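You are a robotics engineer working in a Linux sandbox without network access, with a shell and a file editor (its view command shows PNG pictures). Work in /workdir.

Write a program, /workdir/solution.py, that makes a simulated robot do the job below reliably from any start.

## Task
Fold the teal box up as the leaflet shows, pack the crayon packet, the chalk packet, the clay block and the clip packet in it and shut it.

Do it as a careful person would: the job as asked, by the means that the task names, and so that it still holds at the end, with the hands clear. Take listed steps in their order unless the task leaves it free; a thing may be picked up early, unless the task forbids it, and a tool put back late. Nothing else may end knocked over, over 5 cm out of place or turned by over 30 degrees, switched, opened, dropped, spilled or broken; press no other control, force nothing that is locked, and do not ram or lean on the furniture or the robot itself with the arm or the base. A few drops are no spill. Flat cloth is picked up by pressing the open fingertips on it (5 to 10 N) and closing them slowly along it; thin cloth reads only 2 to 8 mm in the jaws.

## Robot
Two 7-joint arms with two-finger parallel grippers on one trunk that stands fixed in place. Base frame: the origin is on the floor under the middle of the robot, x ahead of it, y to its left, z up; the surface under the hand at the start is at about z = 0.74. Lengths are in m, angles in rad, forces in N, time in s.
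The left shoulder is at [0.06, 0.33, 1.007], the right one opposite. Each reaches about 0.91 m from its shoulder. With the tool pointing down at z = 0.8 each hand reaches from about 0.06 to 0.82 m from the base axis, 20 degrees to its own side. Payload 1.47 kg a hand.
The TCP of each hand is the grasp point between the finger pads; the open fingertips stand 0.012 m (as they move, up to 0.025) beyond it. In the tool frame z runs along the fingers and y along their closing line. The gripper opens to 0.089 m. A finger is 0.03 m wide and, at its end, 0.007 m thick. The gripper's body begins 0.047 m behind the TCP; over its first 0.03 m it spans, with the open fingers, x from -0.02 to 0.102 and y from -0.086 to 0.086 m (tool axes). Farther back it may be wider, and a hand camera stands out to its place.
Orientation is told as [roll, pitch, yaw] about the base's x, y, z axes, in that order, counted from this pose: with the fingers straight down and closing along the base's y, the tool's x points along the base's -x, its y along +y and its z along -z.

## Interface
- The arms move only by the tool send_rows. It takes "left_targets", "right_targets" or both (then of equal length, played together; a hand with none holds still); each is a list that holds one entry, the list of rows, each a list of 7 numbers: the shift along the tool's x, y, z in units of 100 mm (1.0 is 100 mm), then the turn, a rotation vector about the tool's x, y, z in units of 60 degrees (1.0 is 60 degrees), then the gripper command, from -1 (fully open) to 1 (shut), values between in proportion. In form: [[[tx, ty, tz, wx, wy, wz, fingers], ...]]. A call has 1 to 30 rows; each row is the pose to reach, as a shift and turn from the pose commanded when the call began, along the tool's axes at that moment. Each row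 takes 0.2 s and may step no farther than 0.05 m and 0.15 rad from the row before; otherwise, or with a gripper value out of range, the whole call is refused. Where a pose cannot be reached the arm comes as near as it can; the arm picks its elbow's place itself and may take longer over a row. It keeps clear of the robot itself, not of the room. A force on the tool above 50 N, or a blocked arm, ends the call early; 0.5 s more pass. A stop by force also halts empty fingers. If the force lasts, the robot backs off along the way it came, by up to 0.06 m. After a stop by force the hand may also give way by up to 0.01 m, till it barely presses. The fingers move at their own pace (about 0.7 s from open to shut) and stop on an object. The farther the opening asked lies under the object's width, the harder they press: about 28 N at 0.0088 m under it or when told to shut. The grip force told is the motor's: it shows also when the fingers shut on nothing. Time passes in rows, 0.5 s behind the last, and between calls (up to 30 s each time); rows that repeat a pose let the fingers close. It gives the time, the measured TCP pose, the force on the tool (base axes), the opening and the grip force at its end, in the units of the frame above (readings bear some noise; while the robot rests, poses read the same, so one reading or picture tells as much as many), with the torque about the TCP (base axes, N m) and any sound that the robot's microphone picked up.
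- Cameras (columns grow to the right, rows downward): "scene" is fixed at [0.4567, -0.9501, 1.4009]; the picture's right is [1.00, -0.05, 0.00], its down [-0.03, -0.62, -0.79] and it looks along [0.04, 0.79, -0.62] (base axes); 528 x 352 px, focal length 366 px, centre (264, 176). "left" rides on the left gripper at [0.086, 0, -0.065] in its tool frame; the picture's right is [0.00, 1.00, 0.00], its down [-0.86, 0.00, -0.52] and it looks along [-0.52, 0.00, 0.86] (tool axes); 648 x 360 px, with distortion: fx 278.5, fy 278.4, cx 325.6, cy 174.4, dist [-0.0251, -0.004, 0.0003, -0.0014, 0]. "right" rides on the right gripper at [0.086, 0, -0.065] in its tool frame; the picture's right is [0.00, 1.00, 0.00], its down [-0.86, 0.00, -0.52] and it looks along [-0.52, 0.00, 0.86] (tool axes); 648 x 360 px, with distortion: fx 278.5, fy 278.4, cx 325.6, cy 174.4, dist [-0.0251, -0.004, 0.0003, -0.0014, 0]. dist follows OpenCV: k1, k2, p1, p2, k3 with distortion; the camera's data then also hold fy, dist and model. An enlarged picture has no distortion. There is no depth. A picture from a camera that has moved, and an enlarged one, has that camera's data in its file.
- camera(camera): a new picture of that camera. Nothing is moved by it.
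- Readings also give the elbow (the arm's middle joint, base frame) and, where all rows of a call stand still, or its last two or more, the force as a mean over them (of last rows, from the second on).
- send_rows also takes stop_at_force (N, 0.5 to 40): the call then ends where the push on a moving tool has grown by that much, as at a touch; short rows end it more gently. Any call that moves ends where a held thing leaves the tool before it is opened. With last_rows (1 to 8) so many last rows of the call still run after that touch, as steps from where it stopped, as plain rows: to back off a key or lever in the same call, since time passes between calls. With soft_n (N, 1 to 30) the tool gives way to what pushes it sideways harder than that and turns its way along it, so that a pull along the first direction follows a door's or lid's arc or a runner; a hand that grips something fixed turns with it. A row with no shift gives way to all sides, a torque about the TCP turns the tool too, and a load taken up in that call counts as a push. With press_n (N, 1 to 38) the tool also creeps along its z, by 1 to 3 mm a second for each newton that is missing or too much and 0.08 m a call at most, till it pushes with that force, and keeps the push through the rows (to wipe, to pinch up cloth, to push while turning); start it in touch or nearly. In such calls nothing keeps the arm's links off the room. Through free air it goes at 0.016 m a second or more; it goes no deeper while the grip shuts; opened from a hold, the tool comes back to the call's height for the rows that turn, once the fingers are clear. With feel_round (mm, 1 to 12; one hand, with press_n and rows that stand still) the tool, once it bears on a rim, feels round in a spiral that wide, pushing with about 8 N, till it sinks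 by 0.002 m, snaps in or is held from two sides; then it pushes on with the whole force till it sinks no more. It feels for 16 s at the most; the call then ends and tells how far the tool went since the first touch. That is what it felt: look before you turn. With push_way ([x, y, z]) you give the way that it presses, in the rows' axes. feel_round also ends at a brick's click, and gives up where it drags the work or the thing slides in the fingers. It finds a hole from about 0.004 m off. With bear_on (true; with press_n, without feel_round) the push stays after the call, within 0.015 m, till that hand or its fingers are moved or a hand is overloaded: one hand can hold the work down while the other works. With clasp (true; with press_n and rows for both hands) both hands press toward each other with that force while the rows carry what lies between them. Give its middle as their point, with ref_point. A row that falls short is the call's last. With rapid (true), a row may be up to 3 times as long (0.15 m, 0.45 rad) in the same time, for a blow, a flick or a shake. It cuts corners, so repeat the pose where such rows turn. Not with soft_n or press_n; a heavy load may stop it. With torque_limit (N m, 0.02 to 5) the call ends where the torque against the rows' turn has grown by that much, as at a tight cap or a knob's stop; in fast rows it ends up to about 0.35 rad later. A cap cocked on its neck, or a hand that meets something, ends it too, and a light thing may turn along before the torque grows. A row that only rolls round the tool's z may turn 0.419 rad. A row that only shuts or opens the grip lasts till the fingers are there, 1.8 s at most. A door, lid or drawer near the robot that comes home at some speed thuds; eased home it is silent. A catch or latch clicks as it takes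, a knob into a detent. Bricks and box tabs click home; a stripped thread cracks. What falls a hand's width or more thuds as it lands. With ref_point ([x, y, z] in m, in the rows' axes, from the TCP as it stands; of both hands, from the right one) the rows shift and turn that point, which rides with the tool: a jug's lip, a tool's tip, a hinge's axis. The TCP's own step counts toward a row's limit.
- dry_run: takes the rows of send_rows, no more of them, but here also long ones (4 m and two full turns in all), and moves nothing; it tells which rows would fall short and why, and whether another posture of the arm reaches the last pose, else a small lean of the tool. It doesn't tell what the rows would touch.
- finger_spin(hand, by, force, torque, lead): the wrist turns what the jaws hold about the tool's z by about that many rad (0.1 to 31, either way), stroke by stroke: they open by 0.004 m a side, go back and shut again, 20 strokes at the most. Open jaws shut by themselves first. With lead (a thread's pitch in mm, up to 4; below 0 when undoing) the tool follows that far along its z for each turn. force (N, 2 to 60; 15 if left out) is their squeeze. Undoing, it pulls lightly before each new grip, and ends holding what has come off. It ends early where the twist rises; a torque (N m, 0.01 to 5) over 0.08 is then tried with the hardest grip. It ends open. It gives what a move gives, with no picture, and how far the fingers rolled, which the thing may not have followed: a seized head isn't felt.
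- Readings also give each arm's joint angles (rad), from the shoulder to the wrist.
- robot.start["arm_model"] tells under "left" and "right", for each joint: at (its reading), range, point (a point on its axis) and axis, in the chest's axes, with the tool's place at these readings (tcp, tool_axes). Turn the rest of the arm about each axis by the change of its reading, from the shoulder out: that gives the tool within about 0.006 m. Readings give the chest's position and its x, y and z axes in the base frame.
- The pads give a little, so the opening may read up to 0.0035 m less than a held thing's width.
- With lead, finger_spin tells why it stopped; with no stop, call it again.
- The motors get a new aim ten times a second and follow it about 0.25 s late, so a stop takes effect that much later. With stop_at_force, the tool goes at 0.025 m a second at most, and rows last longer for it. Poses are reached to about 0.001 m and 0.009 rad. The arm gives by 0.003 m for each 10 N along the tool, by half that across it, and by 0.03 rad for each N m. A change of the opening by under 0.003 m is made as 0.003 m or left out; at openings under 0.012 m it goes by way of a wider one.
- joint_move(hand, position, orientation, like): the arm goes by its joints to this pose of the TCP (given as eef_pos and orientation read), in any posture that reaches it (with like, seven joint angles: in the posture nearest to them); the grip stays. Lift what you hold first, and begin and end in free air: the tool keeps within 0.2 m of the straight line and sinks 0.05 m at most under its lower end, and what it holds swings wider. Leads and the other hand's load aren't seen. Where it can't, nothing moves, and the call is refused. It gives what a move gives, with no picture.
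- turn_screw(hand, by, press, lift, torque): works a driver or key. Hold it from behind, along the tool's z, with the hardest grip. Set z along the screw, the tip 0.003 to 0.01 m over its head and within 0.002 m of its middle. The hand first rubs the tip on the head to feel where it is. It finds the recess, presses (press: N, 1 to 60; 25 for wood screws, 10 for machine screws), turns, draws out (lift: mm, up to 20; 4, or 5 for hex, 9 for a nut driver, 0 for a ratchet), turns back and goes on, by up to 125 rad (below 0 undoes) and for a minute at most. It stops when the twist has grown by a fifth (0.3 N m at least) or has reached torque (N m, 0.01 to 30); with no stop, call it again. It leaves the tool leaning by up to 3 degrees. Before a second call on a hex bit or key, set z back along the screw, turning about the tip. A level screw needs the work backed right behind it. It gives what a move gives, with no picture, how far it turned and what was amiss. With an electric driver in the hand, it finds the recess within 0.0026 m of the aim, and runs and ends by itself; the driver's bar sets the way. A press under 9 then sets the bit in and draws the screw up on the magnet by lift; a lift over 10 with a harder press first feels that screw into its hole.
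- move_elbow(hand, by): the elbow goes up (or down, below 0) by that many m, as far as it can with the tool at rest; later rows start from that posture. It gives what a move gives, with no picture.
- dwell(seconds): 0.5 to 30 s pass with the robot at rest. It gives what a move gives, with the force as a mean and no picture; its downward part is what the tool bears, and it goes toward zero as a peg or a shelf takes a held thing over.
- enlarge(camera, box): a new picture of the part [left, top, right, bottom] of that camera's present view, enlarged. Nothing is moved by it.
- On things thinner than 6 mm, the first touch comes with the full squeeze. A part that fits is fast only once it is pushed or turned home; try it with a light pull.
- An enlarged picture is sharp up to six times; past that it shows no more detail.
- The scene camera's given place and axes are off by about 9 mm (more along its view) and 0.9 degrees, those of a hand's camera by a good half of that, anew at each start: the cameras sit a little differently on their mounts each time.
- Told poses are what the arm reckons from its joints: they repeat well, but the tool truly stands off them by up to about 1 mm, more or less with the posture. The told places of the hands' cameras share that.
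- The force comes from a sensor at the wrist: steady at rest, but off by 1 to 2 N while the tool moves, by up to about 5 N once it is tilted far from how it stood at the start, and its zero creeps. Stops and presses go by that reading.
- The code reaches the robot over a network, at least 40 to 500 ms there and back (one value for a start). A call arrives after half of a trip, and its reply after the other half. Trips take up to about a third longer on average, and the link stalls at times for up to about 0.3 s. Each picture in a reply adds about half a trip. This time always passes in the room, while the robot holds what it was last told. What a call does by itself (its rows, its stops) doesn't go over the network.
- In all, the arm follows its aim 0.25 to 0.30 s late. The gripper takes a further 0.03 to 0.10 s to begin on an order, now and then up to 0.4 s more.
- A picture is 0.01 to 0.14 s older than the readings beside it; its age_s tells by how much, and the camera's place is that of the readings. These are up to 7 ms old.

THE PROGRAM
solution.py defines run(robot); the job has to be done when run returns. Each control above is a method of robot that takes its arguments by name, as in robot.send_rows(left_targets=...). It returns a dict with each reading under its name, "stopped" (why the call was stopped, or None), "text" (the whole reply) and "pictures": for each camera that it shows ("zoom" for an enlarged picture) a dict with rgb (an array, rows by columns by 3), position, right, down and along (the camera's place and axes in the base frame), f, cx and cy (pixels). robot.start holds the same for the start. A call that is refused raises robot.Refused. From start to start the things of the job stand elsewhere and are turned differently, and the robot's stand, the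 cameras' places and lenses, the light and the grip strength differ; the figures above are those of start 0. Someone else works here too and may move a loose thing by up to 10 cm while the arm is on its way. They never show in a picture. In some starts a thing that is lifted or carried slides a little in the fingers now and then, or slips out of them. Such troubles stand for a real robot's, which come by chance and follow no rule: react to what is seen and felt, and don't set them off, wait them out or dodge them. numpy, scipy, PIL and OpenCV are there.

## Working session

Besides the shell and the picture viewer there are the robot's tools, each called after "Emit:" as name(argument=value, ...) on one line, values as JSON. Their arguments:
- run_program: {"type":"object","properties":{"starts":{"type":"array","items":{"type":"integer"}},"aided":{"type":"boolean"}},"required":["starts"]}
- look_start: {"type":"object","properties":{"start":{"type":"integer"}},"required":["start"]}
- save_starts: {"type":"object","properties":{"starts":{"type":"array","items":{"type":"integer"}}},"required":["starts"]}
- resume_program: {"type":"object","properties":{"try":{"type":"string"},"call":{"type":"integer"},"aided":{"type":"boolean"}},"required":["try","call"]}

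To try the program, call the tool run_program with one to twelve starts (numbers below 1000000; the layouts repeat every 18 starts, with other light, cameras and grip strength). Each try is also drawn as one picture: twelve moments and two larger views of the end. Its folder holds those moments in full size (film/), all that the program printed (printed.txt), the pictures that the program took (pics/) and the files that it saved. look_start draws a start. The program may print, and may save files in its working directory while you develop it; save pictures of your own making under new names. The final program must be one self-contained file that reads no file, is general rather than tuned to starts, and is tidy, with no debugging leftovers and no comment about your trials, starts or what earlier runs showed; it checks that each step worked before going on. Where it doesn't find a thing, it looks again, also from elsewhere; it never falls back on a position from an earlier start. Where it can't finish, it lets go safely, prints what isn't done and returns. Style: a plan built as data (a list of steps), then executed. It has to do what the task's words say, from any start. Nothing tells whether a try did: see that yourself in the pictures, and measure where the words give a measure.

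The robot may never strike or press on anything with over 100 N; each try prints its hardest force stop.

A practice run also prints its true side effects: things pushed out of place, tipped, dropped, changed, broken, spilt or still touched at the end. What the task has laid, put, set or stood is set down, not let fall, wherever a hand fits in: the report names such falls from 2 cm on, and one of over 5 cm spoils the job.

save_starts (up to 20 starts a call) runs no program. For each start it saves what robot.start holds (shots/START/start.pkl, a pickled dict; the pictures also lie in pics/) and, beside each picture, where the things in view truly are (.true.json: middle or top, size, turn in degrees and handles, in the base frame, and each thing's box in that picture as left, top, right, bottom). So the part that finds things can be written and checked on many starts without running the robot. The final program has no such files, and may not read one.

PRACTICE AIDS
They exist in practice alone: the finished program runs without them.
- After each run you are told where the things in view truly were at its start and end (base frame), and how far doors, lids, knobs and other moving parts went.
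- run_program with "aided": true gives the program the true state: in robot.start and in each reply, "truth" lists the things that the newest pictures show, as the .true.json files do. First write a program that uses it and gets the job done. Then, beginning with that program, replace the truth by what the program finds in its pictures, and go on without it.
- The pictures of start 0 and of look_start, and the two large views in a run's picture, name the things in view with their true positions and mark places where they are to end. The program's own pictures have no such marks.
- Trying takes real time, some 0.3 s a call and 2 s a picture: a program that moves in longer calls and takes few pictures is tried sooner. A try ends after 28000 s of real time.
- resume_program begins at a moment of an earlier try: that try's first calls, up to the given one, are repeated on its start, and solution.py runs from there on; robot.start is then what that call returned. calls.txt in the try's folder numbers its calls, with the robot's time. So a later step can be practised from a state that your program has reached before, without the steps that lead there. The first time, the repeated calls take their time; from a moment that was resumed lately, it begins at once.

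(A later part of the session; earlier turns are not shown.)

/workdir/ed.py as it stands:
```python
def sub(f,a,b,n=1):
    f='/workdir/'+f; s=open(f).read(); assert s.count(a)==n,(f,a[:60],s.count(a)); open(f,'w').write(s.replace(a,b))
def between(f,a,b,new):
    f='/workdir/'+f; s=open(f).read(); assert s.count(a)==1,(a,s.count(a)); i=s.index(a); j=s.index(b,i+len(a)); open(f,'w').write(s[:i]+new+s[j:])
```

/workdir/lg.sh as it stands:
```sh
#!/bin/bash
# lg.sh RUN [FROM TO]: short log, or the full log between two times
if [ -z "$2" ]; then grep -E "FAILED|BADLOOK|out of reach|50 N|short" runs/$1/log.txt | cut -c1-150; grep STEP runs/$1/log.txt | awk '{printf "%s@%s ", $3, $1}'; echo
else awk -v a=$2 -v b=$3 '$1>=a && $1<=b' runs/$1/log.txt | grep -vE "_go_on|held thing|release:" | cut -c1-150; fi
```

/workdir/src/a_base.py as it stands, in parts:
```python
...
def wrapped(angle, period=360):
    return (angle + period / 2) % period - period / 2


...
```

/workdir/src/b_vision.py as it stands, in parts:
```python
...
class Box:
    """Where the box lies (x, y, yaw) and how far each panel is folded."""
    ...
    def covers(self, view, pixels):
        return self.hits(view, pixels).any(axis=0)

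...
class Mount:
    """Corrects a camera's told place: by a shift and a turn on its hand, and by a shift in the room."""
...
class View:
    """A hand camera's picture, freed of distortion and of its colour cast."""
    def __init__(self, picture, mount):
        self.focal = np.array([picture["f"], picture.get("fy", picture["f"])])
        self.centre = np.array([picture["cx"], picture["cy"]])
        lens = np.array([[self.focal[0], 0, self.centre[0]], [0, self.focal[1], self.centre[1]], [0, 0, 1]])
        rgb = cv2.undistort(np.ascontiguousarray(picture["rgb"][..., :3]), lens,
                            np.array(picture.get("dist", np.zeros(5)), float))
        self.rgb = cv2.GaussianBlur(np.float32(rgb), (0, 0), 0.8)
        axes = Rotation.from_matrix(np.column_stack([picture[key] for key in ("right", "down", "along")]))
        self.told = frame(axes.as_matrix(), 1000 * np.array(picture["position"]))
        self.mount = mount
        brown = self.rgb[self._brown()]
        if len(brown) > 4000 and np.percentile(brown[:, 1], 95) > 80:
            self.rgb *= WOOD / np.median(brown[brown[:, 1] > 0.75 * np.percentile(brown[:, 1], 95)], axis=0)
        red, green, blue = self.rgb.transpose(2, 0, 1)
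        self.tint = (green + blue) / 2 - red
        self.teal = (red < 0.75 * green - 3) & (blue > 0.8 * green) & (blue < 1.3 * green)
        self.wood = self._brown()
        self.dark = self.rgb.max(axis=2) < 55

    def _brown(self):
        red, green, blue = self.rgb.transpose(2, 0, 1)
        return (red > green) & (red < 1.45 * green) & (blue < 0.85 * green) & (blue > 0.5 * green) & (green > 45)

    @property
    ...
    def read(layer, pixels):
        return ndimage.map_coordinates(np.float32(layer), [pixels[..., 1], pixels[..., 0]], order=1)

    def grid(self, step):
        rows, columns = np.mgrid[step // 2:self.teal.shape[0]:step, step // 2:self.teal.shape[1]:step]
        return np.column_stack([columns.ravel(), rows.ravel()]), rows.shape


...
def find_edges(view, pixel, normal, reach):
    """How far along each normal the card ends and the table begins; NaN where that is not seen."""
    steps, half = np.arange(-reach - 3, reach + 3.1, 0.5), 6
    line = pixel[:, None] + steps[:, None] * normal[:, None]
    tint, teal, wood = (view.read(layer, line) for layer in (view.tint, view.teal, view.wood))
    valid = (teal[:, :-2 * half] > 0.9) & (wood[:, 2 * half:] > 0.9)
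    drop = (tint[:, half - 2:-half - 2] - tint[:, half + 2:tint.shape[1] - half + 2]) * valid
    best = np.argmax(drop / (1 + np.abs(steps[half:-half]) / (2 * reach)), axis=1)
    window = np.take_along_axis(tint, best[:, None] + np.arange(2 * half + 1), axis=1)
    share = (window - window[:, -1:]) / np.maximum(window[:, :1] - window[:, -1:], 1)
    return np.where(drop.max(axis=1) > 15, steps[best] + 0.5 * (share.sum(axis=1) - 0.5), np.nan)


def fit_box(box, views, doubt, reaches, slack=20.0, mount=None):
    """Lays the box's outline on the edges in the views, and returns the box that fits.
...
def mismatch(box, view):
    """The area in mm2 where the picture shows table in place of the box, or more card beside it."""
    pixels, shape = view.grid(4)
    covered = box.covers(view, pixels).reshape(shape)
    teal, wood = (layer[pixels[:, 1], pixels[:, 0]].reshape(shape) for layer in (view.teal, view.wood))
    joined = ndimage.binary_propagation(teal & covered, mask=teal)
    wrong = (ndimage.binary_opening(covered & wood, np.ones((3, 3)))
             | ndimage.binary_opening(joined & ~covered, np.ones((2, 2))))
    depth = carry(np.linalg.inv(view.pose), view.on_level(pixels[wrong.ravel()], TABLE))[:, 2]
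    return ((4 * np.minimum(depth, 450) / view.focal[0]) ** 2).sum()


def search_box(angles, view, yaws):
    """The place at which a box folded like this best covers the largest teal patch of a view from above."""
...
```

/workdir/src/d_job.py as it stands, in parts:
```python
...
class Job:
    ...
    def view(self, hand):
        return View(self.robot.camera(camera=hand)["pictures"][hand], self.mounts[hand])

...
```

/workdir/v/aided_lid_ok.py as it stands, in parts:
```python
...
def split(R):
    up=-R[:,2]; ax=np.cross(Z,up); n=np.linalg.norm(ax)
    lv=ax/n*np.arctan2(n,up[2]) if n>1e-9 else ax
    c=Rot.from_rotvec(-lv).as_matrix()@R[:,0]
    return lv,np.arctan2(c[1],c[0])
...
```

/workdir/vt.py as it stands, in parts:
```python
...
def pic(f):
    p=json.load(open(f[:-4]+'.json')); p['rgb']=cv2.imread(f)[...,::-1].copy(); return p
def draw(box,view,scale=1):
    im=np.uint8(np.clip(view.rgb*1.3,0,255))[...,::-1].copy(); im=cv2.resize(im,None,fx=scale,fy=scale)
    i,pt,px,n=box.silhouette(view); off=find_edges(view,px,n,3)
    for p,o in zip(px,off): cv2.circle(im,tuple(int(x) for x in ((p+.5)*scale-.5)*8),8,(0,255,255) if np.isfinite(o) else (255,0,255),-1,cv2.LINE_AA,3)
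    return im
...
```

```bash
cd /workdir && ./lg.sh 049_start16 36 220 | grep -v travel | head -50; echo; ./lg.sh 049_start11 41 190 | grep LOOK;  echo; ./lg.sh 049_start11 640 775 | grep -v travel | head -24
```

```text
  38  LOOK #8 508.7 -235.6 329.3 | 0.7 1.4 0.3 | e0.25 n573 m0 
  38 STEP 1 slide the blank clear #19
  40     >> left hand out of reach, approached as far as the arm can: row 4 (row 4: the arm is stretched; short by 0.014 m and 0.087 rad)
  42  LOOK #9 507.4 -236.4 329.3 | -0.6 0.6 0.3 | e0.34 n176 m0 
  50    slide:883 l -0.2 26.0 15.0 w29.7 F -0 0 0   
  50    slide:883 r 0.1 -206.3 14.7 w29.7 F 0 0 0   
  60    slide:891 l 1.7 24.5 9.1 w30.4 F 2 -1 8 off6  
  60    slide:891 r 0.3 -211.0 8.8 w31.5 F -5 -6 15 off7  
  62    slide:892 l 0.5 27.2 76.1 w29.7 F 0 0 0   
  62    slide:892 r -0.6 -206.4 75.7 w29.7 F 0 -0 0   
  67  BADLOOK #10 456.0 -168.7 356.2 | -49.0 19.3 13.2 | e1.65 n32 m19065 
  67  LOOK #10 504.6 -187.0 343.2 | -0.4 1.0 0.2 | e0.34 n204 m0 
  76    slide:883 l -0.3 26.4 13.9 w29.7 F 0 0 0   
  76    slide:883 r 0.5 -207.1 13.9 w29.7 F -0 0 1   
  82    slide:891 l 4.8 25.9 9.2 w30.8 F 4 -1 7 off7  
  82    slide:891 r 0.5 -210.9 8.6 w31.1 F -5 -5 18 off7  
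  84    slide:892 l -0.2 26.7 76.2 w29.7 F -0 0 -0   
  84    slide:892 r -0.1 -206.9 76.3 w29.7 F -0 0 0   
  90  BADLOOK #11 473.1 -172.0 352.9 | -27.9 7.0 6.9 | e1.60 n63 m11013 
  90  LOOK #11 500.4 -178.2 346.3 | -0.6 0.8 0.3 | e0.34 n207 m0 
  99    slide:883 l -0.6 27.4 13.6 w30.1 F -0 0 -0   
  99    slide:883 r -0.3 -206.9 14.4 w29.7 F 0 -0 0   
 104    slide:891 l 4.5 25.9 9.2 w31.1 F 4 -1 6 off7  
 104    slide:891 r 0.2 -210.2 8.6 w31.1 F -4 -4 15 off6  
 106    slide:892 l -0.3 26.9 76.5 w30.4 F -0 0 -0   
 106    slide:892 r -0.1 -207.3 76.4 w29.7 F 0 -0 0   
 112  BADLOOK #12 471.2 -170.2 353.7 | -27.8 6.8 6.7 | e1.52 n65 m10796 
 112  LOOK #12 498.7 -176.3 347.0 | -0.3 0.7 0.0 | e0.34 n208 m0 
 121    slide:883 l -0.3 26.7 14.0 w29.7 F 0 0 -0   
 121    slide:883 r -0.0 -207.0 14.0 w29.7 F 0 0 0   
 126    slide:891 l 5.0 25.5 9.1 w30.4 F 4 -1 6 off8  
 126    slide:891 r 0.4 -209.4 9.0 w30.4 F -4 -2 14 off6  
 128    slide:892 l 0.6 26.6 76.8 w29.7 F 0 0 -0   
 128    slide:892 r -0.4 -206.7 75.9 w29.7 F 0 -0 0   
 134  BADLOOK #13 471.8 -170.0 353.5 | -26.2 7.0 6.5 | e3.68 n65 m9871 
 134  LOOK #13 497.2 -175.5 347.4 | -0.8 1.5 0.4 | e0.35 n206 m0 
 143    slide:883 l -0.2 26.7 14.2 w29.7 F 0 0 -0   
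 143    slide:883 r -0.1 -206.7 14.5 w29.7 F -0 -0 0   
 148    slide:891 l 4.9 25.5 9.0 w30.4 F 4 -1 6 off7  
 148    slide:891 r 0.4 -209.1 8.8 w30.8 F -4 -2 14 off6  
 150    slide:892 l -0.3 26.9 75.8 w29.7 F -0 -0 -0   
 150    slide:892 r 0.0 -206.9 76.4 w29.7 F -0 -0 0   
 155  BADLOOK #14 469.1 -170.1 354.2 | -26.9 5.9 6.2 | e1.53 n66 m9943 
 155  LOOK #14 496.0 -175.4 347.7 | 0.0 0.6 -0.3 | e0.35 n210 m0 
 164    slide:883 l -0.2 27.2 14.2 w30.4 F -0 0 -0   
 164    slide:883 r 0.0 -207.2 14.2 w29.7 F 0 -0 0   
 170    slide:891 l 4.0 25.4 9.0 w29.0 F 4 -2 6 off7  
 170    slide:891 r 0.7 -209.8 8.7 w30.8 F -3 -3 14 off6  
 171    slide:892 l -0.2 27.4 75.7 w28.3 F -0 0 0   
 171    slide:892 r -0.1 -207.0 76.4 w29.7 F 0 -0 0   

  41  LOOK #8 490.0 -274.1 -0.3 | -0.0 1.9 -0.3 | e0.28 n501 m0 
  46  LOOK #9 489.6 -275.0 -0.3 | -0.4 1.0 -0.3 | e0.37 n176 m0 
  67  LOOK #10 463.7 -289.4 -0.5 | -0.3 0.6 0.5 | e0.39 n203 m0 
  87  LOOK #11 454.5 -293.7 -0.4 | -0.5 1.3 -0.4 | e0.38 n197 m0 
 106  LOOK #12 450.1 -294.9 -0.4 | 0.1 1.1 -0.4 | e0.39 n192 m0 
 126  LOOK #13 448.8 -295.0 -0.3 | -0.2 1.0 -0.3 | e0.38 n193 m0 
 144  LOOK #14 446.4 -295.4 -0.2 | 0.4 0.6 -0.2 | e0.38 n190 m0 
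 174  LOOK #16 445.7 -295.0 -0.2 | -0.3 1.0 -0.2 | e0.30 n287 m0 
 184  LOOK #17 445.5 -295.4 -0.2 | -0.5 0.6 -0.2 | e0.38 n189 m0 
 187  LOOK #18 445.5 -295.3 -0.2 | -0.5 0.7 -0.2 | e0.38 n189 m0 

 640  LOOK #45 428.9 -198.6 -3.4 | -0.1 0.4 -0.4 | e0.80 n132 m0 
 640 STEP 12 slide the box within reach #279
 650  LOOK #46 429.4 -196.9 -3.3 | -0.6 2.1 -0.3 | e0.61 n133 m0 
 660    slide:883 l -0.2 26.7 13.9 w29.6 F -0 -0 -0   
 660    slide:883 r -0.4 -206.6 13.5 w29.6 F 1 -0 -0   
 665    slide:891 l 4.6 25.2 9.1 w30.3 F 3 0 8 off7  
 665    slide:891 r 4.7 -212.3 8.5 w30.9 F 4 -6 13 off9  
 666    slide:892 l 0.2 26.5 75.8 w29.6 F -0 -1 1   
 666    slide:892 r -0.1 -206.9 75.7 w29.6 F 1 -1 -0   
 672  LOOK #47 420.2 -191.6 -2.1 | -0.8 2.4 -0.1 | e0.55 n128 m0 
 682    slide:883 l 0.2 27.1 14.4 w29.6 F -0 -0 0   
 682    slide:883 r 0.1 -206.8 14.1 w30.3 F 1 -0 -0   
 686    slide:891 l 4.4 25.3 9.0 w30.3 F 3 -0 9 off7  
 686    slide:891 r 4.2 -211.0 8.2 w30.9 F 4 -4 10 off8  
 687    slide:892 l 0.1 26.7 76.8 w29.6 F -0 -0 0   
 687    slide:892 r 0.2 -206.9 75.6 w29.9 F 1 -0 -1   
 693  LOOK #48 413.8 -188.9 -1.0 | -0.2 2.1 -0.0 | e0.57 n127 m0 
 703    slide:883 l 0.1 27.0 14.4 w30.3 F -0 -0 -0   
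 703    slide:883 r -0.6 -206.5 13.6 w29.6 F 1 -0 -0   
 706    slide:891 l 4.1 24.4 9.0 w28.9 F 3 -1 7 off7  
 706    slide:891 r 3.9 -210.5 8.9 w30.3 F 2 -3 14 off8  
 708    slide:892 l -0.2 27.0 76.5 w31.3 F -0 -1 0   
 708    slide:892 r -0.1 -206.9 75.8 w29.6 F 1 0 -1   
 714  LOOK #49 412.8 -188.2 -0.9 | -0.2 1.8 0.1 | e0.55 n131 m0 
```

```bash
cd /workdir && ./lg.sh 049_start8 120 176 | grep -v travel; echo;  ./lg.sh 049_start8 176 270 | grep LOOK; echo; ./lg.sh 049_start8 607 672 | grep -v travel
```

```text
 121    slide:892 l -0.0 26.9 76.5 w29.6 F 0 0 0   
 121    slide:892 r -0.2 -206.8 75.9 w29.6 F -0 0 -0   
 127  LOOK #13 367.4 -171.4 -0.5 | 0.4 0.6 -0.5 | e0.40 n186 m0 
 127 STEP 2 fold the right side up #54
 132  LOOK #14 367.0 -171.4 -0.4 | 0.0 0.6 -0.4 | e0.41 n181 m0 
 135    hold:839 l 55.0 36.5 13.8 w29.6 F -0 -0 0   
 137    hold:846 l 55.3 37.0 8.8 w30.0 F 0 1 12 off8  
 139    hold:849 l 54.8 37.0 8.6 w31.6 F 0 2 27 off19  
 139  LOOK #15 367.2 -171.8 -0.5 | 0.2 0.2 -0.5 | e0.41 n151 m0 
 141     >> right hand out of reach, approached as far as the arm can: row 4 (row 4: the arm would meet the robot's body; short by 0.004 m and 0.0 rad
 145    prise:902 r -138.6 49.9 2.7 w44.4 F -2 -4 9 off3  
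 146    prise:905 r -131.5 50.3 3.4 w44.8 F -4 2 -0   
 151    prise:907 r -112.4 50.2 38.3 w44.0 F 0 -0 -0   rs12
 152    prise:911 r -140.3 49.6 28.3 w44.0 F 0 -0 0   
 155     >> right hand out of reach, approached as far as the arm can: row 5 (row 5: joint 4, 7 at its end (1 is at the shoulder); short by 0.015 m an
 155    crease:950 r -142.4 -5.7 11.8 w30.0 F 0 0 0   
 156     >> right hand out of reach, approached as far as the arm can: row 1 (row 1: the arm would meet the robot's body; short by 0.008 m and 0.0 rad
 156    crease:956 r -142.3 -5.7 11.9 w30.0 F 0 0 0   
 166     >> stopped in row 5 (left hand): the force on the tool passed its limit at 50 N (the readings are from after the stop); the commanded pose is
 171    crease:958 r -100.9 -19.7 86.5 w30.0 F 0 0 0   
 175  BADLOOK #16 380.0 -176.7 6.5 | -52.0 -0.7 0.5 | e1.90 n51 m20805 rs120/12 rfe-18/-0 rbe-20/0
 175  BADLOOK #16 401.7 -190.8 15.3 | -30.3 -14.8 9.3 | e1.32 n46 m6803 rs68/12 rfe-20/-0 rbe-15/0
 175 FAILED 2 Failed('the box does not look as expected')

 193  LOOK #18 428.1 -174.6 6.8 | 0.1 2.4 -0.2 | e0.34 n238 m0 rs11/12 rfe1/-0 rbe0/0
 202  LOOK #19 428.3 -175.3 6.7 | 0.3 1.7 -0.3 | e0.42 n178 m0 rbe-2/0
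 225  LOOK #20 405.8 -169.0 3.7 | 0.8 2.0 -0.3 | e0.43 n178 m81 rs46/12 rfe-7/-0 rbe-18/0
 247  LOOK #21 397.5 -166.7 2.2 | 0.5 2.3 0.2 | e0.45 n186 m0 rs13/12 rfe0/-0 rbe-4/0
 267  LOOK #22 392.2 -166.3 1.5 | 1.2 1.7 -0.5 | e0.43 n186 m0 

 607  LOOK #43 395.5 -166.3 2.4 | -0.5 -1.3 0.4 | e0.48 n143 m0 
 607 STEP 10 slide the lid clear #267
 614  LOOK #44 395.4 -164.1 2.0 | 0.4 0.9 0.0 | e0.55 n173 m0 
 622    slide:883 l 0.1 26.7 14.3 w30.0 F 0 -0 0   
 622    slide:883 r 0.4 -206.8 14.4 w30.0 F 0 0 -0   
 626     >> stopped in row 16 (right hand): the force on the tool passed its limit at 50 N (the readings are from after the stop); the commanded pose 
 626    slide:891 l -2.9 4.5 9.9 w30.0 F 0 -0 0  STOP 
 626    slide:891 r 10.7 -229.3 9.2 w28.8 F 0 0 1  STOP 
 628    slide:892 l -0.7 27.3 75.9 w30.0 F 0 0 -0   
 628    slide:892 r -0.2 -206.7 75.2 w28.8 F 0 0 -0   
 634  LOOK #45 397.7 -149.8 0.9 | 0.7 1.2 -0.1 | e0.51 n153 m0 
 642    slide:883 l -0.0 27.1 13.7 w29.6 F 0 -0 0   
 642    slide:883 r 0.1 -207.1 13.2 w30.0 F -0 -0 -0   
 646     >> stopped in row 14 (right hand): the force on the tool passed its limit at 50 N (the readings are from after the stop); the commanded pose 
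 646    slide:891 l -0.8 19.6 10.1 w29.6 F 1 -0 1  STOP 
 646    slide:891 r 8.2 -215.2 9.4 w28.8 F 1 0 1  STOP 
 647    slide:892 l 0.1 26.1 75.2 w29.6 F -0 -0 0   
 647    slide:892 r -0.1 -206.9 74.7 w28.8 F -0 0 -0   
 653  LOOK #46 401.7 -134.9 -0.4 | -0.3 1.1 -0.4 | e0.58 n161 m0 
 662    slide:883 l 0.3 26.9 13.1 w29.6 F 0 -0 1   
 662    slide:883 r -0.3 -206.5 12.5 w29.6 F 0 0 -0   
 665    slide:891 l 0.5 21.3 9.4 w29.6 F -1 -4 10 off8  
 665    slide:891 r 8.5 -213.8 8.4 w31.6 F 4 -8 20 off12  
 668    slide:892 l -0.8 27.3 75.9 w29.6 F -0 0 0   
 668    slide:892 r -0.1 -206.7 76.6 w28.8 F 0 -0 -0   
```

```bash
cd /workdir && ./lg.sh 049_start1 690 740 | grep -v travel; echo; ./lg.sh 049_start1 1079 1124; echo; ./lg.sh 049_start13 600 690 | grep -E "LOOK|hold"
```

```text
 695  LOOK #50 434.3 -130.8 3.6 | -0.7 2.2 0.6 | e0.58 n153 m0 
 695 STEP 13 fold the right wing #314
 700  LOOK #51 434.0 -133.3 3.7 | -1.0 -0.3 0.7 | e0.72 n134 m0 
 704    hold:839 l 50.4 -198.5 14.2 w30.0 F 0 0 0   
 705    hold:846 l 50.0 -197.5 9.1 w30.3 F -0 0 8 off8  
 707    hold:849 l 48.8 -197.6 8.6 w31.8 F 2 -4 24 off28  
 707  LOOK #52 434.2 -133.4 3.6 | -0.8 -0.4 0.6 | e0.82 n119 m0 
 714    prise:902 r -125.2 -214.6 2.3 w44.0 F -2 1 8 off3  
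 715    prise:905 r -122.9 -214.6 2.3 w45.9 F -12 0 10 off6  
 719    prise:907 r -105.5 -214.4 29.8 w45.5 F -11 -0 2   rw38
 720    prise:911 r -126.7 -214.7 21.6 w43.7 F -0 1 0 off7  rw14
 722     >> right hand out of reach, approached as far as the arm can: row 3 (row 3: the arm would meet the robot's body; short by 0.012 m and 0.017 r
 722    crease:950 r -128.8 -238.1 14.8 w33.7 F -0 1 1   
 723     >> right hand out of reach, approached as far as the arm can: row 2 (row 2: the arm would meet the robot's body; short by 0.013 m and 0.035 r
 723    crease:956 r -125.8 -250.1 11.1 w29.6 F -1 1 1   
 733    crease:958 r -89.0 -262.0 77.4 w30.3 F -1 1 1   
 737  BADLOOK #53 432.2 -130.9 12.4 | -16.8 -3.9 0.4 | e3.39 n30 m7144 rw120/14
 737  LOOK #53 447.5 -127.7 12.5 | -1.5 -0.7 0.5 | e0.88 n115 m0 rw19/14
 737 FAILED 13 Failed('the right wing stands at only 19 degrees')
 740    let_go:1247 r -68.6 -343.4 158.0 w88.8 F -0 1 0   
 740    let_go:1248 r -68.6 -343.4 158.0 w88.8 F -0 1 0   

1079    set_down:1164 l 47.5 31.3 119.0 w88.8 F -1 0 0   
1079  SIGHT #88 clip  474.3 -86.4 743.0 y7 m1.5 | -3.7 0.6 0.0 0.1
1079 STEP 20 shut the lid #502
1081  LOOK #89 433.0 -125.8 7.4 | -1.0 0.2 0.4 | e1.05 n82 m0 l4/2
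1088    shut:1214 l -0.8 101.9 11.4 w59.9 F -0 1 0   
1096    shut:1216 r -0.5 -120.3 157.4 w88.8 F -0 -0 1   bw86 l9
1102    shut:1218 r -0.2 -47.6 64.8 w88.8 F -1 0 2   lbe90 bw90 rbe90 l68
1104    shut:1219 l -1.0 113.9 94.3 w59.9 F -0 0 0   
1107    shut:1220 l -0.7 80.9 75.7 w59.9 F -1 4 1   bw88 l71 f108
1108    shut:1221 l -0.7 85.1 62.3 w59.9 F -0 3 -1   l78 f103
1108    shut:1221 r 0.5 -46.8 61.2 w89.2 F -2 -2 5   
1110    shut:1224 l -0.4 125.3 63.4 w59.9 F -1 0 0   f94
1111    shut:1225 r -0.1 -46.8 53.2 w88.8 F -1 -0 2   l88 f91
1114    shut:1226 r 0.3 -46.6 46.4 w89.2 F -2 1 6   l94 f85
1116    shut:1227 r -0.4 -54.9 105.6 w88.8 F -0 1 1   
1123  BADLOOK #90 434.8 -125.8 7.1 | 0.8 -0.8 0.1 | e2.01 n66 m0 
1123  BADLOOK #90 434.8 -125.9 7.0 | 0.8 -0.9 0.0 | e2.01 n66 m0 
1123 FAILED 20 Failed('the box does not look as expected')

 602  LOOK #47 477.2 -152.8 0.2 | 0.2 1.2 0.2 | e0.64 n136 m0 
 621  LOOK #48 475.5 -151.9 0.2 | 0.5 1.1 0.2 | e0.65 n137 m0 
 638  LOOK #49 474.1 -152.1 0.2 | 0.1 0.9 0.2 | e0.68 n136 m0 
 644  LOOK #50 473.9 -153.5 0.2 | -0.1 -0.5 0.2 | e0.75 n112 m0 
 645    hold:839 l 49.6 -181.4 69.7 w29.5 F 0 -0 1   
 647    hold:846 l 47.7 -185.6 51.4 w29.5 F 0 -0 0   
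 650    hold:849 l 46.2 -188.4 8.3 w30.5 F -2 3 15   
 650 FAILED 13 Failed('the holding hand does not press')
 666  LOOK #52 474.9 -146.9 0.5 | 0.9 0.1 0.5 | e0.67 n145 m0 
 674  LOOK #53 474.6 -146.5 0.5 | 0.6 0.5 0.5 | e0.69 n135 m0 
 680  LOOK #54 474.2 -147.6 0.5 | 0.2 -0.6 0.5 | e0.74 n113 m0 
 683    hold:839 l 50.4 -187.8 58.2 w29.5 F 0 -0 0   
 685    hold:846 l 49.3 -190.6 40.5 w29.5 F 0 -0 1   
 688    hold:849 l 48.4 -191.5 8.0 w31.5 F -5 7 25 off26  
 688  LOOK #55 475.3 -149.4 0.6 | 0.3 -0.4 0.6 | e0.80 n108 m0 
```

```bash
cd /workdir && cat vt.py | head -50; ls runs/049_start8/pics | grep png | sed -n '65p'; ls runs/049_start8/pics | grep -c png;  ls runs/049_start1/pics | grep png | sed -n '90p'; ls runs/049_start1/pics | grep -c png
```

```text
import json,glob,numpy as np,cv2,time,sys
exec(open('/workdir/src/a_base.py').read()); exec(open('/workdir/src/b_vision.py').read())
np.set_printoptions(precision=2,suppress=True,linewidth=200)
def pic(f):
    p=json.load(open(f[:-4]+'.json')); p['rgb']=cv2.imread(f)[...,::-1].copy(); return p
def draw(box,view,scale=1):
    im=np.uint8(np.clip(view.rgb*1.3,0,255))[...,::-1].copy(); im=cv2.resize(im,None,fx=scale,fy=scale)
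    i,pt,px,n=box.silhouette(view); off=find_edges(view,px,n,3)
    for p,o in zip(px,off): cv2.circle(im,tuple(int(x) for x in ((p+.5)*scale-.5)*8),8,(0,255,255) if np.isfinite(o) else (255,0,255),-1,cv2.LINE_AA,3)
    return im
exec(open('/workdir/src/b2_table.py').read())
456_left.png
83
551_left.png
105
```

```bash
cd /workdir && cat > lk.py <<'E'
"""lk.py RUN N [N..]: draws looks with the mismatch"""
from vt import *
import re
def load(run,n):
    L=[json.loads(l) for l in open(f'runs/{run}/looks.txt')]; l=[x for x in L if x['n']==n][0]
    calls=[c.split() for c in open(f'runs/{run}/calls.txt')]; cams=[c[0] for c in calls if c[-1]=='camera']
    fs=[f for c in cams for f in glob.glob(f'runs/{run}/pics/{int(c):03d}_{l["hand"]}.png')]
    f=min(fs,key=lambda f:(round(np.linalg.norm(1000*np.array(json.load(open(f[:-4]+'.json'))['position'])-l['at'])),abs(float([c[1] for c in calls if int(c[0])==int(f.split('/')[-1].split('_')[0])][0])-l['t'])))
    m=Mount(); m.on_hand=np.array(l['mount'][:6]); m.in_room=np.array(l['mount'][6:])
    return l,View(pic(f),m)
if __name__=='__main__':
    ims=[]
    for a in sys.argv[1:]:
        run,n=a.split(':'); l,v=load(run,int(n))
        ang={**l['angles'],**{k:x for k,x in l['now'].items() if k in l['doubt']}}
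        b=fit_box(Box(l['truth'] or l['place'],ang),[v],l['doubt'],(8,4,3)); im=draw(b,v)
        px,sh=v.grid(4); cov=b.covers(v,px)
        for p in px[cov&v.wood[px[:,1],px[:,0]]]: im[p[1],p[0]]=(0,0,255)
        for p in px[~cov&v.teal[px[:,1],px[:,0]]]: im[p[1],p[0]]=(255,255,255)
        print(a,b.place,b.error,b.count,mismatch(b,v)); ims.append(im)
    if len(ims)%2: ims.append(ims[0]*0)
    cv2.imwrite('v/m.png',np.vstack([np.hstack(ims[i:i+2]) for i in range(0,len(ims),2)]))
E
python3 lk.py 049_start8:65 049_start1:90 049_start8:64 049_start1:89
```

```text
049_start8:65 [ 433. -101.    3.] 20.0 0 62244.262825134545
049_start1:90 [ 434. -125.    7.] 20.0 0 0.0
049_start8:64 [ 433. -101.    3.] 20.0 0 0.0
049_start1:89 [ 434. -126.    7.] 20.0 0 0.0
```

View /workdir/v/m.png

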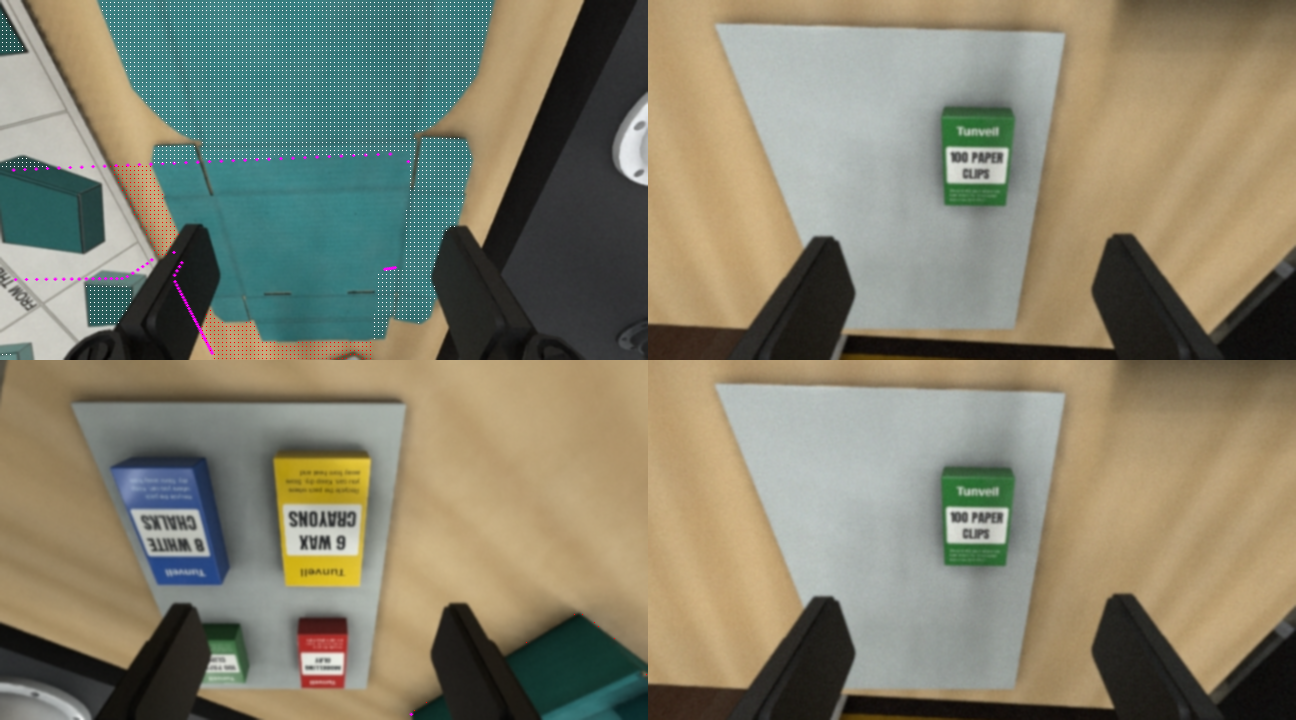

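```bash
cd /workdir && python3 - <<'E'
from ed import *
between('lk.py',"    calls=[c.split()","    m=Mount()","""    f=sorted((f for f in glob.glob(f'runs/{run}/pics/*.png') if '/000_' not in f),key=lambda f:int(f.split('/')[-1].split('_')[0]))[n-1]
    assert np.linalg.norm(1000*np.array(json.load(open(f[:-4]+'.json'))['position'])-l['at'])<2,f
""")
E
python3 lk.py 049_start8:65 049_start1:90 049_start8:62 049_start1:89
```

```text
049_start8:65 [ 433.77 -100.03    3.2 ] 0.7244989920648944 201 5592.091547940763
049_start1:90 [ 436.7  -124.99    7.08] 1.9493801960532304 65 0.0
049_start8:62 [ 432.27 -102.36    3.48] 0.5570260122538713 159 0.0
049_start1:89 [ 434.37 -126.51    6.57] 1.4578484602920914 75 0.0
```

View /workdir/v/m.png

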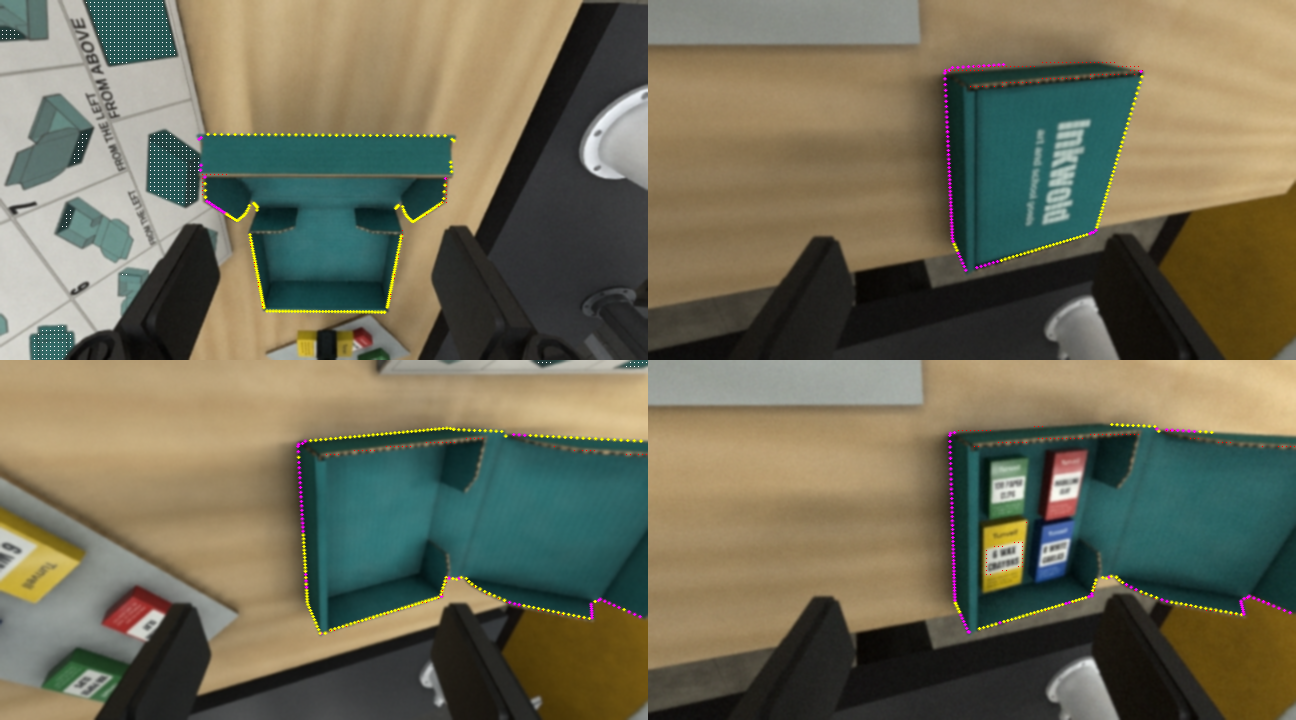

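```bash
cd /workdir && python3 - <<'E'
from lk import *
l,v=load('049_start1',90)
for x in range(296,310): print(x, v.rgb[150,x].round(), round(float(v.tint[150,x])), v.teal[150,x], v.wood[150,x])
for y in range(58,70): print(y, v.rgb[y,430].round(), round(float(v.tint[y,430])), v.teal[y,430], v.wood[y,430])
E
```

```text
296 [42. 35. 23.] -13 False False
297 [39. 33. 22.] -11 False False
298 [35. 31. 21.] -9 False False
299 [30. 28. 20.] -6 False False
300 [23. 25. 18.] -2 False False
301 [17. 23. 17.] 4 False False
302 [13. 23. 19.] 8 False False
303 [11. 24. 20.] 11 True False
304 [10. 25. 20.] 12 True False
305 [10. 27. 21.] 14 False False
306 [10. 27. 22.] 14 False False
307 [11. 28. 23.] 15 True False
308 [12. 29. 24.] 15 True False
309 [12. 30. 25.] 15 True False
58 [85. 73. 55.] -22 False True
59 [82. 70. 53.] -21 False True
60 [80. 69. 53.] -19 False True
61 [77. 68. 52.] -17 False True
62 [69. 64. 49.] -12 False True
63 [55. 55. 42.] -6 False True
64 [38. 44. 35.] 1 False False
65 [26. 37. 31.] 8 False False
66 [20. 37. 31.] 14 True False
67 [20. 39. 34.] 16 True False
68 [21. 42. 36.] 18 True False
69 [21. 44. 38.] 20 True False
```

```bash
cd /workdir && cat > ev.py <<'E'
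"""ev.py RUN..: refits the logged looks"""
from lk import *
from multiprocessing import Pool
def one(a):
    run,n=a
    l,v=load(run,n)
    if not l['truth'] or l['step'] in (0,None): return None
    ang={**l['angles'],**{k:x for k,x in l['now'].items() if k in l['doubt'] and l['states'] and k in l['states'][0]}}
    if l['step']==20 and l['now'].get('lid',0)>80: ang['flap']=86; ang['back wall']=88
    b=fit_box(Box(np.add(l['truth'],(2,-2,0.5)),ang),[v],l['doubt'],(16,8,4,3),16)
    return run,n,l['step'],l['hand'][0],*(b.place[:2]-l['truth'][:2]),wrapped(b.place[2]-l['truth'][2]),b.error,b.count,mismatch(b,v)
if __name__=='__main__':
    jobs=[]
    for run in sys.argv[1:]:
        seen={int(m) for m in re.findall(r'LOOK #(\d+)',open(f'runs/{run}/log.txt').read())}
        jobs+=[(run,n) for n in sorted(seen) if n>8]
    R=[r for r in Pool(2).map(one,jobs) if r]
    for hand in 'lr':
      for name,steps in (('flat',(1,2,3)),('ears',(4,5,6,7)),('front',(8,9)),('wings',(10,11,12,13,14)),('lid',(15,16,17,18,19)),('shut',(20,))):
        A=np.array([r[4:] for r in R if r[2] in steps and r[3]==hand])
        if len(A): print(hand,name,len(A),'rms',np.sqrt((A[:,:3]**2).mean(0)),'max',abs(A[:,:3]).max(0),'e',np.percentile(A[:,3],[50,100]),'n',np.percentile(A[:,4],[0,50]),'m',A[:,5].max().round())
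    for r in R:
        if r[7]>1.5 or r[9]>500 or max(abs(r[4]),abs(r[5]))>4.5: print(r[:4],np.array(r[4:]))
E
time python3 ev.py 049_start8 049_start1 049_start13 049_start16
```

```text
l front 20 rms [1.15 0.79 0.33] max [2.34 2.11 0.56] e [0.52 0.94] n [125.  161.5] m 0.0
l lid 4 rms [0.57 0.82 0.4 ] max [0.75 1.38 0.49] e [0.5  1.34] n [ 84.  159.5] m 0.0
l shut 8 rms [0.86 0.66 0.2 ] max [1.08 1.51 0.31] e [0.87 2.42] n [ 66. 105.] m 0.0
r flat 56 rms [0.53 1.29 0.3 ] max [1.38 2.4  0.6 ] e [0.4  0.49] n [125. 186.] m 226.0
r ears 40 rms [0.53 2.12 0.36] max [1.24 3.11 0.74] e [0.44 0.5 ] n [169.  192.5] m 650.0
r wings 82 rms [0.79 1.08 0.42] max [1.83 2.76 0.8 ] e [0.71 0.98] n [ 80.  136.5] m 0.0
r lid 27 rms [0.62 1.18 0.42] max [1.34 1.98 0.75] e [0.74 0.93] n [102. 171.] m 5611.0
r shut 5 rms [1.21 1.85 0.44] max [1.84 3.76 0.6 ] e [ 1.55 15.53] n [24. 51.] m 0.0
('049_start8', 65, 16, 'r') [   0.69    1.01    0.23    0.72  203.   5592.09]
('049_start8', 70, 16, 'r') [   0.46    1.17    0.24    0.73  199.   5596.1 ]
('049_start8', 75, 16, 'r') [   0.5     0.73    0.25    0.73  198.   5599.2 ]
('049_start8', 80, 16, 'r') [   0.89    0.21    0.26    0.73  200.   5611.36]
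('049_start1', 22, 4, 'r') [ -0.86   2.1   -0.07   0.43 203.   649.99]
('049_start1', 90, 20, 'l') [ 0.84 -0.74  0.1   2.01 66.    0.  ]
('049_start1', 92, 20, 'r') [-1.    1.03  0.44  1.55 51.    0.  ]
('049_start1', 93, 20, 'l') [ 0.56 -0.65  0.1   2.42 66.    0.  ]
('049_start1', 95, 20, 'r') [-0.9   0.54  0.46  1.54 51.    0.  ]
('049_start1', 97, 20, 'r') [-0.16 -3.76 -0.03 15.53 24.    0.  ]
('049_start1', 101, 20, 'r') [-1.47  0.95  0.41  1.55 51.    0.  ]
('049_start1', 102, 20, 'l') [-0.56 -1.51 -0.11  2.15 79.    0.  ]
real	0m16.227s
user	0m30.777s
sys	0m0.571s
```

```bash
cd /workdir && python3 - <<'E'
from ed import *
f='src/b_vision.py'
sub(f,"(blue > 0.8 * green) & (blue < 1.3 * green)","(blue > 0.72 * green) & (blue < 1.3 * green)")
sub(f,"        self.wood = self._brown()\n","        self.wood = self._brown()\n        self.table = self.wood | self._brown(darkest=24, palest=0.76)\n")
sub(f,'''    def _brown(self):
        red, green, blue = self.rgb.transpose(2, 0, 1)
        return (red > green) & (red < 1.45 * green) & (blue < 0.85 * green) & (blue > 0.5 * green) & (green > 45)
''','''    def _brown(self, darkest=45, palest=0.85):
        red, green, blue = self.rgb.transpose(2, 0, 1)
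        return (red > green) & (red < 1.45 * green) & (blue < palest * green) & (blue > green / 2) & (green > darkest)
''')
sub(f,"for layer in (view.tint, view.teal, view.wood))","for layer in (view.tint, view.teal, view.table))")
sub(f,"drop.max(axis=1) > 15,","drop.max(axis=1) > 6,")
between(f,'''    joined = ndimage.binary_propagation''','''    depth =''','''    joined = ndimage.binary_propagation(teal & covered, mask=teal)
    wrong = ndimage.binary_opening(covered & wood, np.ones((3, 3)))
    extras, count = ndimage.label(ndimage.binary_opening(joined & ~covered, np.ones((2, 2))))
    for extra in (extras == index + 1 for index in range(count)):
        around = ndimage.binary_dilation(extra, iterations=3) & ~teal
        if wood[around].sum() > 0.3 * around.sum():    # the teal drawings on the leaflet lie on white
            wrong |= extra
''')
E
python3 ev.py 049_start8 049_start1 049_start13 049_start16;  python3 lk.py 049_start1:22 049_start1:90 049_start1:92 049_start1:97
```

```text
l front 20 rms [1.13 0.8  0.33] max [2.33 1.99 0.52] e [0.45 0.86] n [146.  176.5] m 0.0
l lid 4 rms [0.81 0.82 0.44] max [1.17 1.34 0.53] e [0.43 0.44] n [154.  175.5] m 0.0
l shut 8 rms [1.11 0.77 0.29] max [1.41 1.23 0.42] e [0.62 0.69] n [128.  145.5] m 0.0
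r flat 56 rms [0.53 1.29 0.3 ] max [1.39 2.4  0.6 ] e [0.4  0.49] n [125. 187.] m 226.0
r ears 40 rms [0.53 2.12 0.36] max [1.23 3.11 0.74] e [0.44 0.5 ] n [171.  192.5] m 650.0
r wings 82 rms [0.79 1.08 0.42] max [1.83 2.76 0.8 ] e [0.7  0.96] n [ 81.  138.5] m 0.0
r lid 27 rms [0.6  1.19 0.41] max [1.26 2.   0.74] e [0.73 0.93] n [112. 175.] m 0.0
r shut 5 rms [1.19 1.85 0.43] max [1.76 3.77 0.59] e [ 1.55 15.52] n [26. 51.] m 0.0
('049_start1', 22, 4, 'r') [ -0.87   2.11  -0.07   0.43 205.   649.99]
('049_start1', 92, 20, 'r') [-1.    1.02  0.45  1.55 51.    0.  ]
('049_start1', 95, 20, 'r') [-0.9   0.54  0.46  1.54 51.    0.  ]
('049_start1', 97, 20, 'r') [-0.14 -3.77 -0.06 15.52 26.    0.  ]
('049_start1', 101, 20, 'r') [-1.46  0.95  0.42  1.55 51.    0.  ]
049_start1:22 [ 461.18 -246.89    7.92] 0.42210401032707845 223 0.0
049_start1:90 [ 432.58 -126.21    7.39] 0.6597914698528471 138 0.0
049_start1:92 [ 434.35 -123.75    7.41] 1.6276292662918799 51 0.0
049_start1:97 [ 435.69 -125.83    6.97] 19.712249476862258 26 0.0
```

View /workdir/v/m.png

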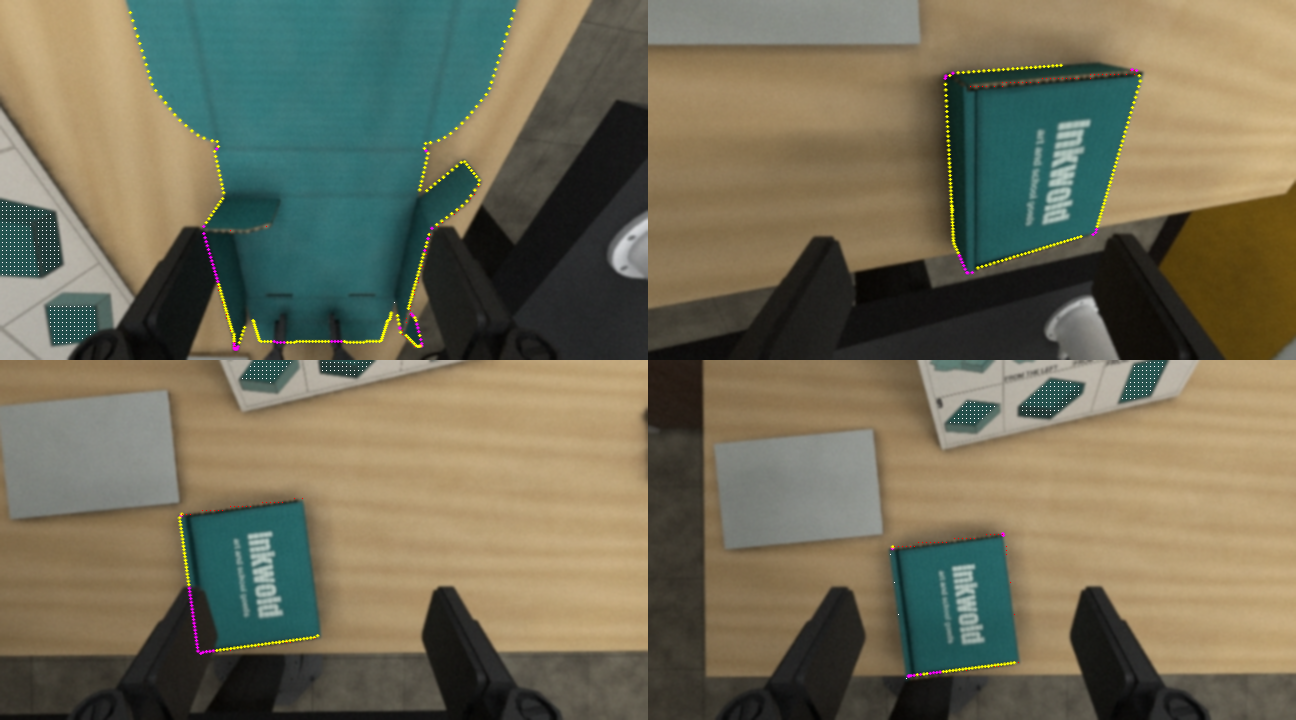

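```bash
cd /workdir && ls -d runs/04[01]* runs/03[6-9]* | tr '\n' ' '; cat t9.py | head -40; cat src/survey_main.py
```

```text
runs/036_start9 runs/037_start9 runs/038_start9 runs/039_start9 runs/040_start9 runs/041_start1 runs/041_start11 runs/041_start13 runs/041_start15 runs/041_start3 runs/041_start8 from vt import *
for run,step,f,truth,ang in (('044_start9',8,'171_left',(521,-67,-2),{}),('044_start9',9,'190_left',(522,-69,-1),{'front wall':41,'wall top':23,'inner wall':5}),('044_start8',10,'281_left',(370,-175,6),{'front wall':90,'wall top':80,'inner wall':100})):
    S=[s for s in map(json.loads,open(f'runs/{run}/states.txt')) if s[0]==step][-1][2]; m=Mount(); m.on_hand=np.array(S['mounts']['left'][:6]); m.in_room=np.array(S['mounts']['left'][6:])
    v=View(pic(f'runs/{run}/pics/{f}.png'),m); a={**S['angles'],'right side':88,'left side':88,**ang}
    d={'right side':2,'left side':2,**{k:10 for k in ang}}
    b=fit_box(Box(np.add(truth,(4,-4,1)),a),[v],d,(16,8,4,3),16); print(b.place-truth,b.error,b.count,{k:round(b.angles[k]) for k in d},mismatch(b,v))
    px,sh=v.grid(4); cov=b.covers(v,px); im=draw(b,v)
    for p in px[cov&v.wood[px[:,1],px[:,0]]]: cv2.circle(im,tuple(map(int,p)),1,(0,0,255),-1)
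    for p in px[~cov&v.teal[px[:,1],px[:,0]]]: cv2.circle(im,tuple(map(int,p)),1,(255,255,255),-1)
    cv2.imwrite(f'v/{f}.png',im)
def run(robot):
    arms=Arms(robot)
    def shot(h):
        r=robot.camera(camera=h); return {t['name']:t for t in r['truth']}
    over=aim(U,-31*U)
    arms.travel('left',frame(over,(480,230,1090)),OPEN,height=300); shot('left')
    arms.travel('right',frame(over,(460,-230,1090)),OPEN,height=300); b=shot('right')['teal box']
    B=table_frame(b['centre'][0]*1000,b['centre'][1]*1000,b['yaw']+180); print(b)
    W=lambda cam,p:frame(aim(cam),carry(B,p))
    for cam,v,z in((V,-150,170),(U,-20,150),(-V,-100,190)):
        arms.travel('right',W(cam,(0,v,z)),OPEN); shot('right')
    arms.travel('right',frame(aim(-V),(430,-480,950)),OPEN)
    for cam,v,z in((-V,120,190),(U,110,150),(V,150,170)):
        arms.travel('left',W(cam,(-20,v,z)),OPEN); shot('left')
    robot.camera(camera='scene')
```

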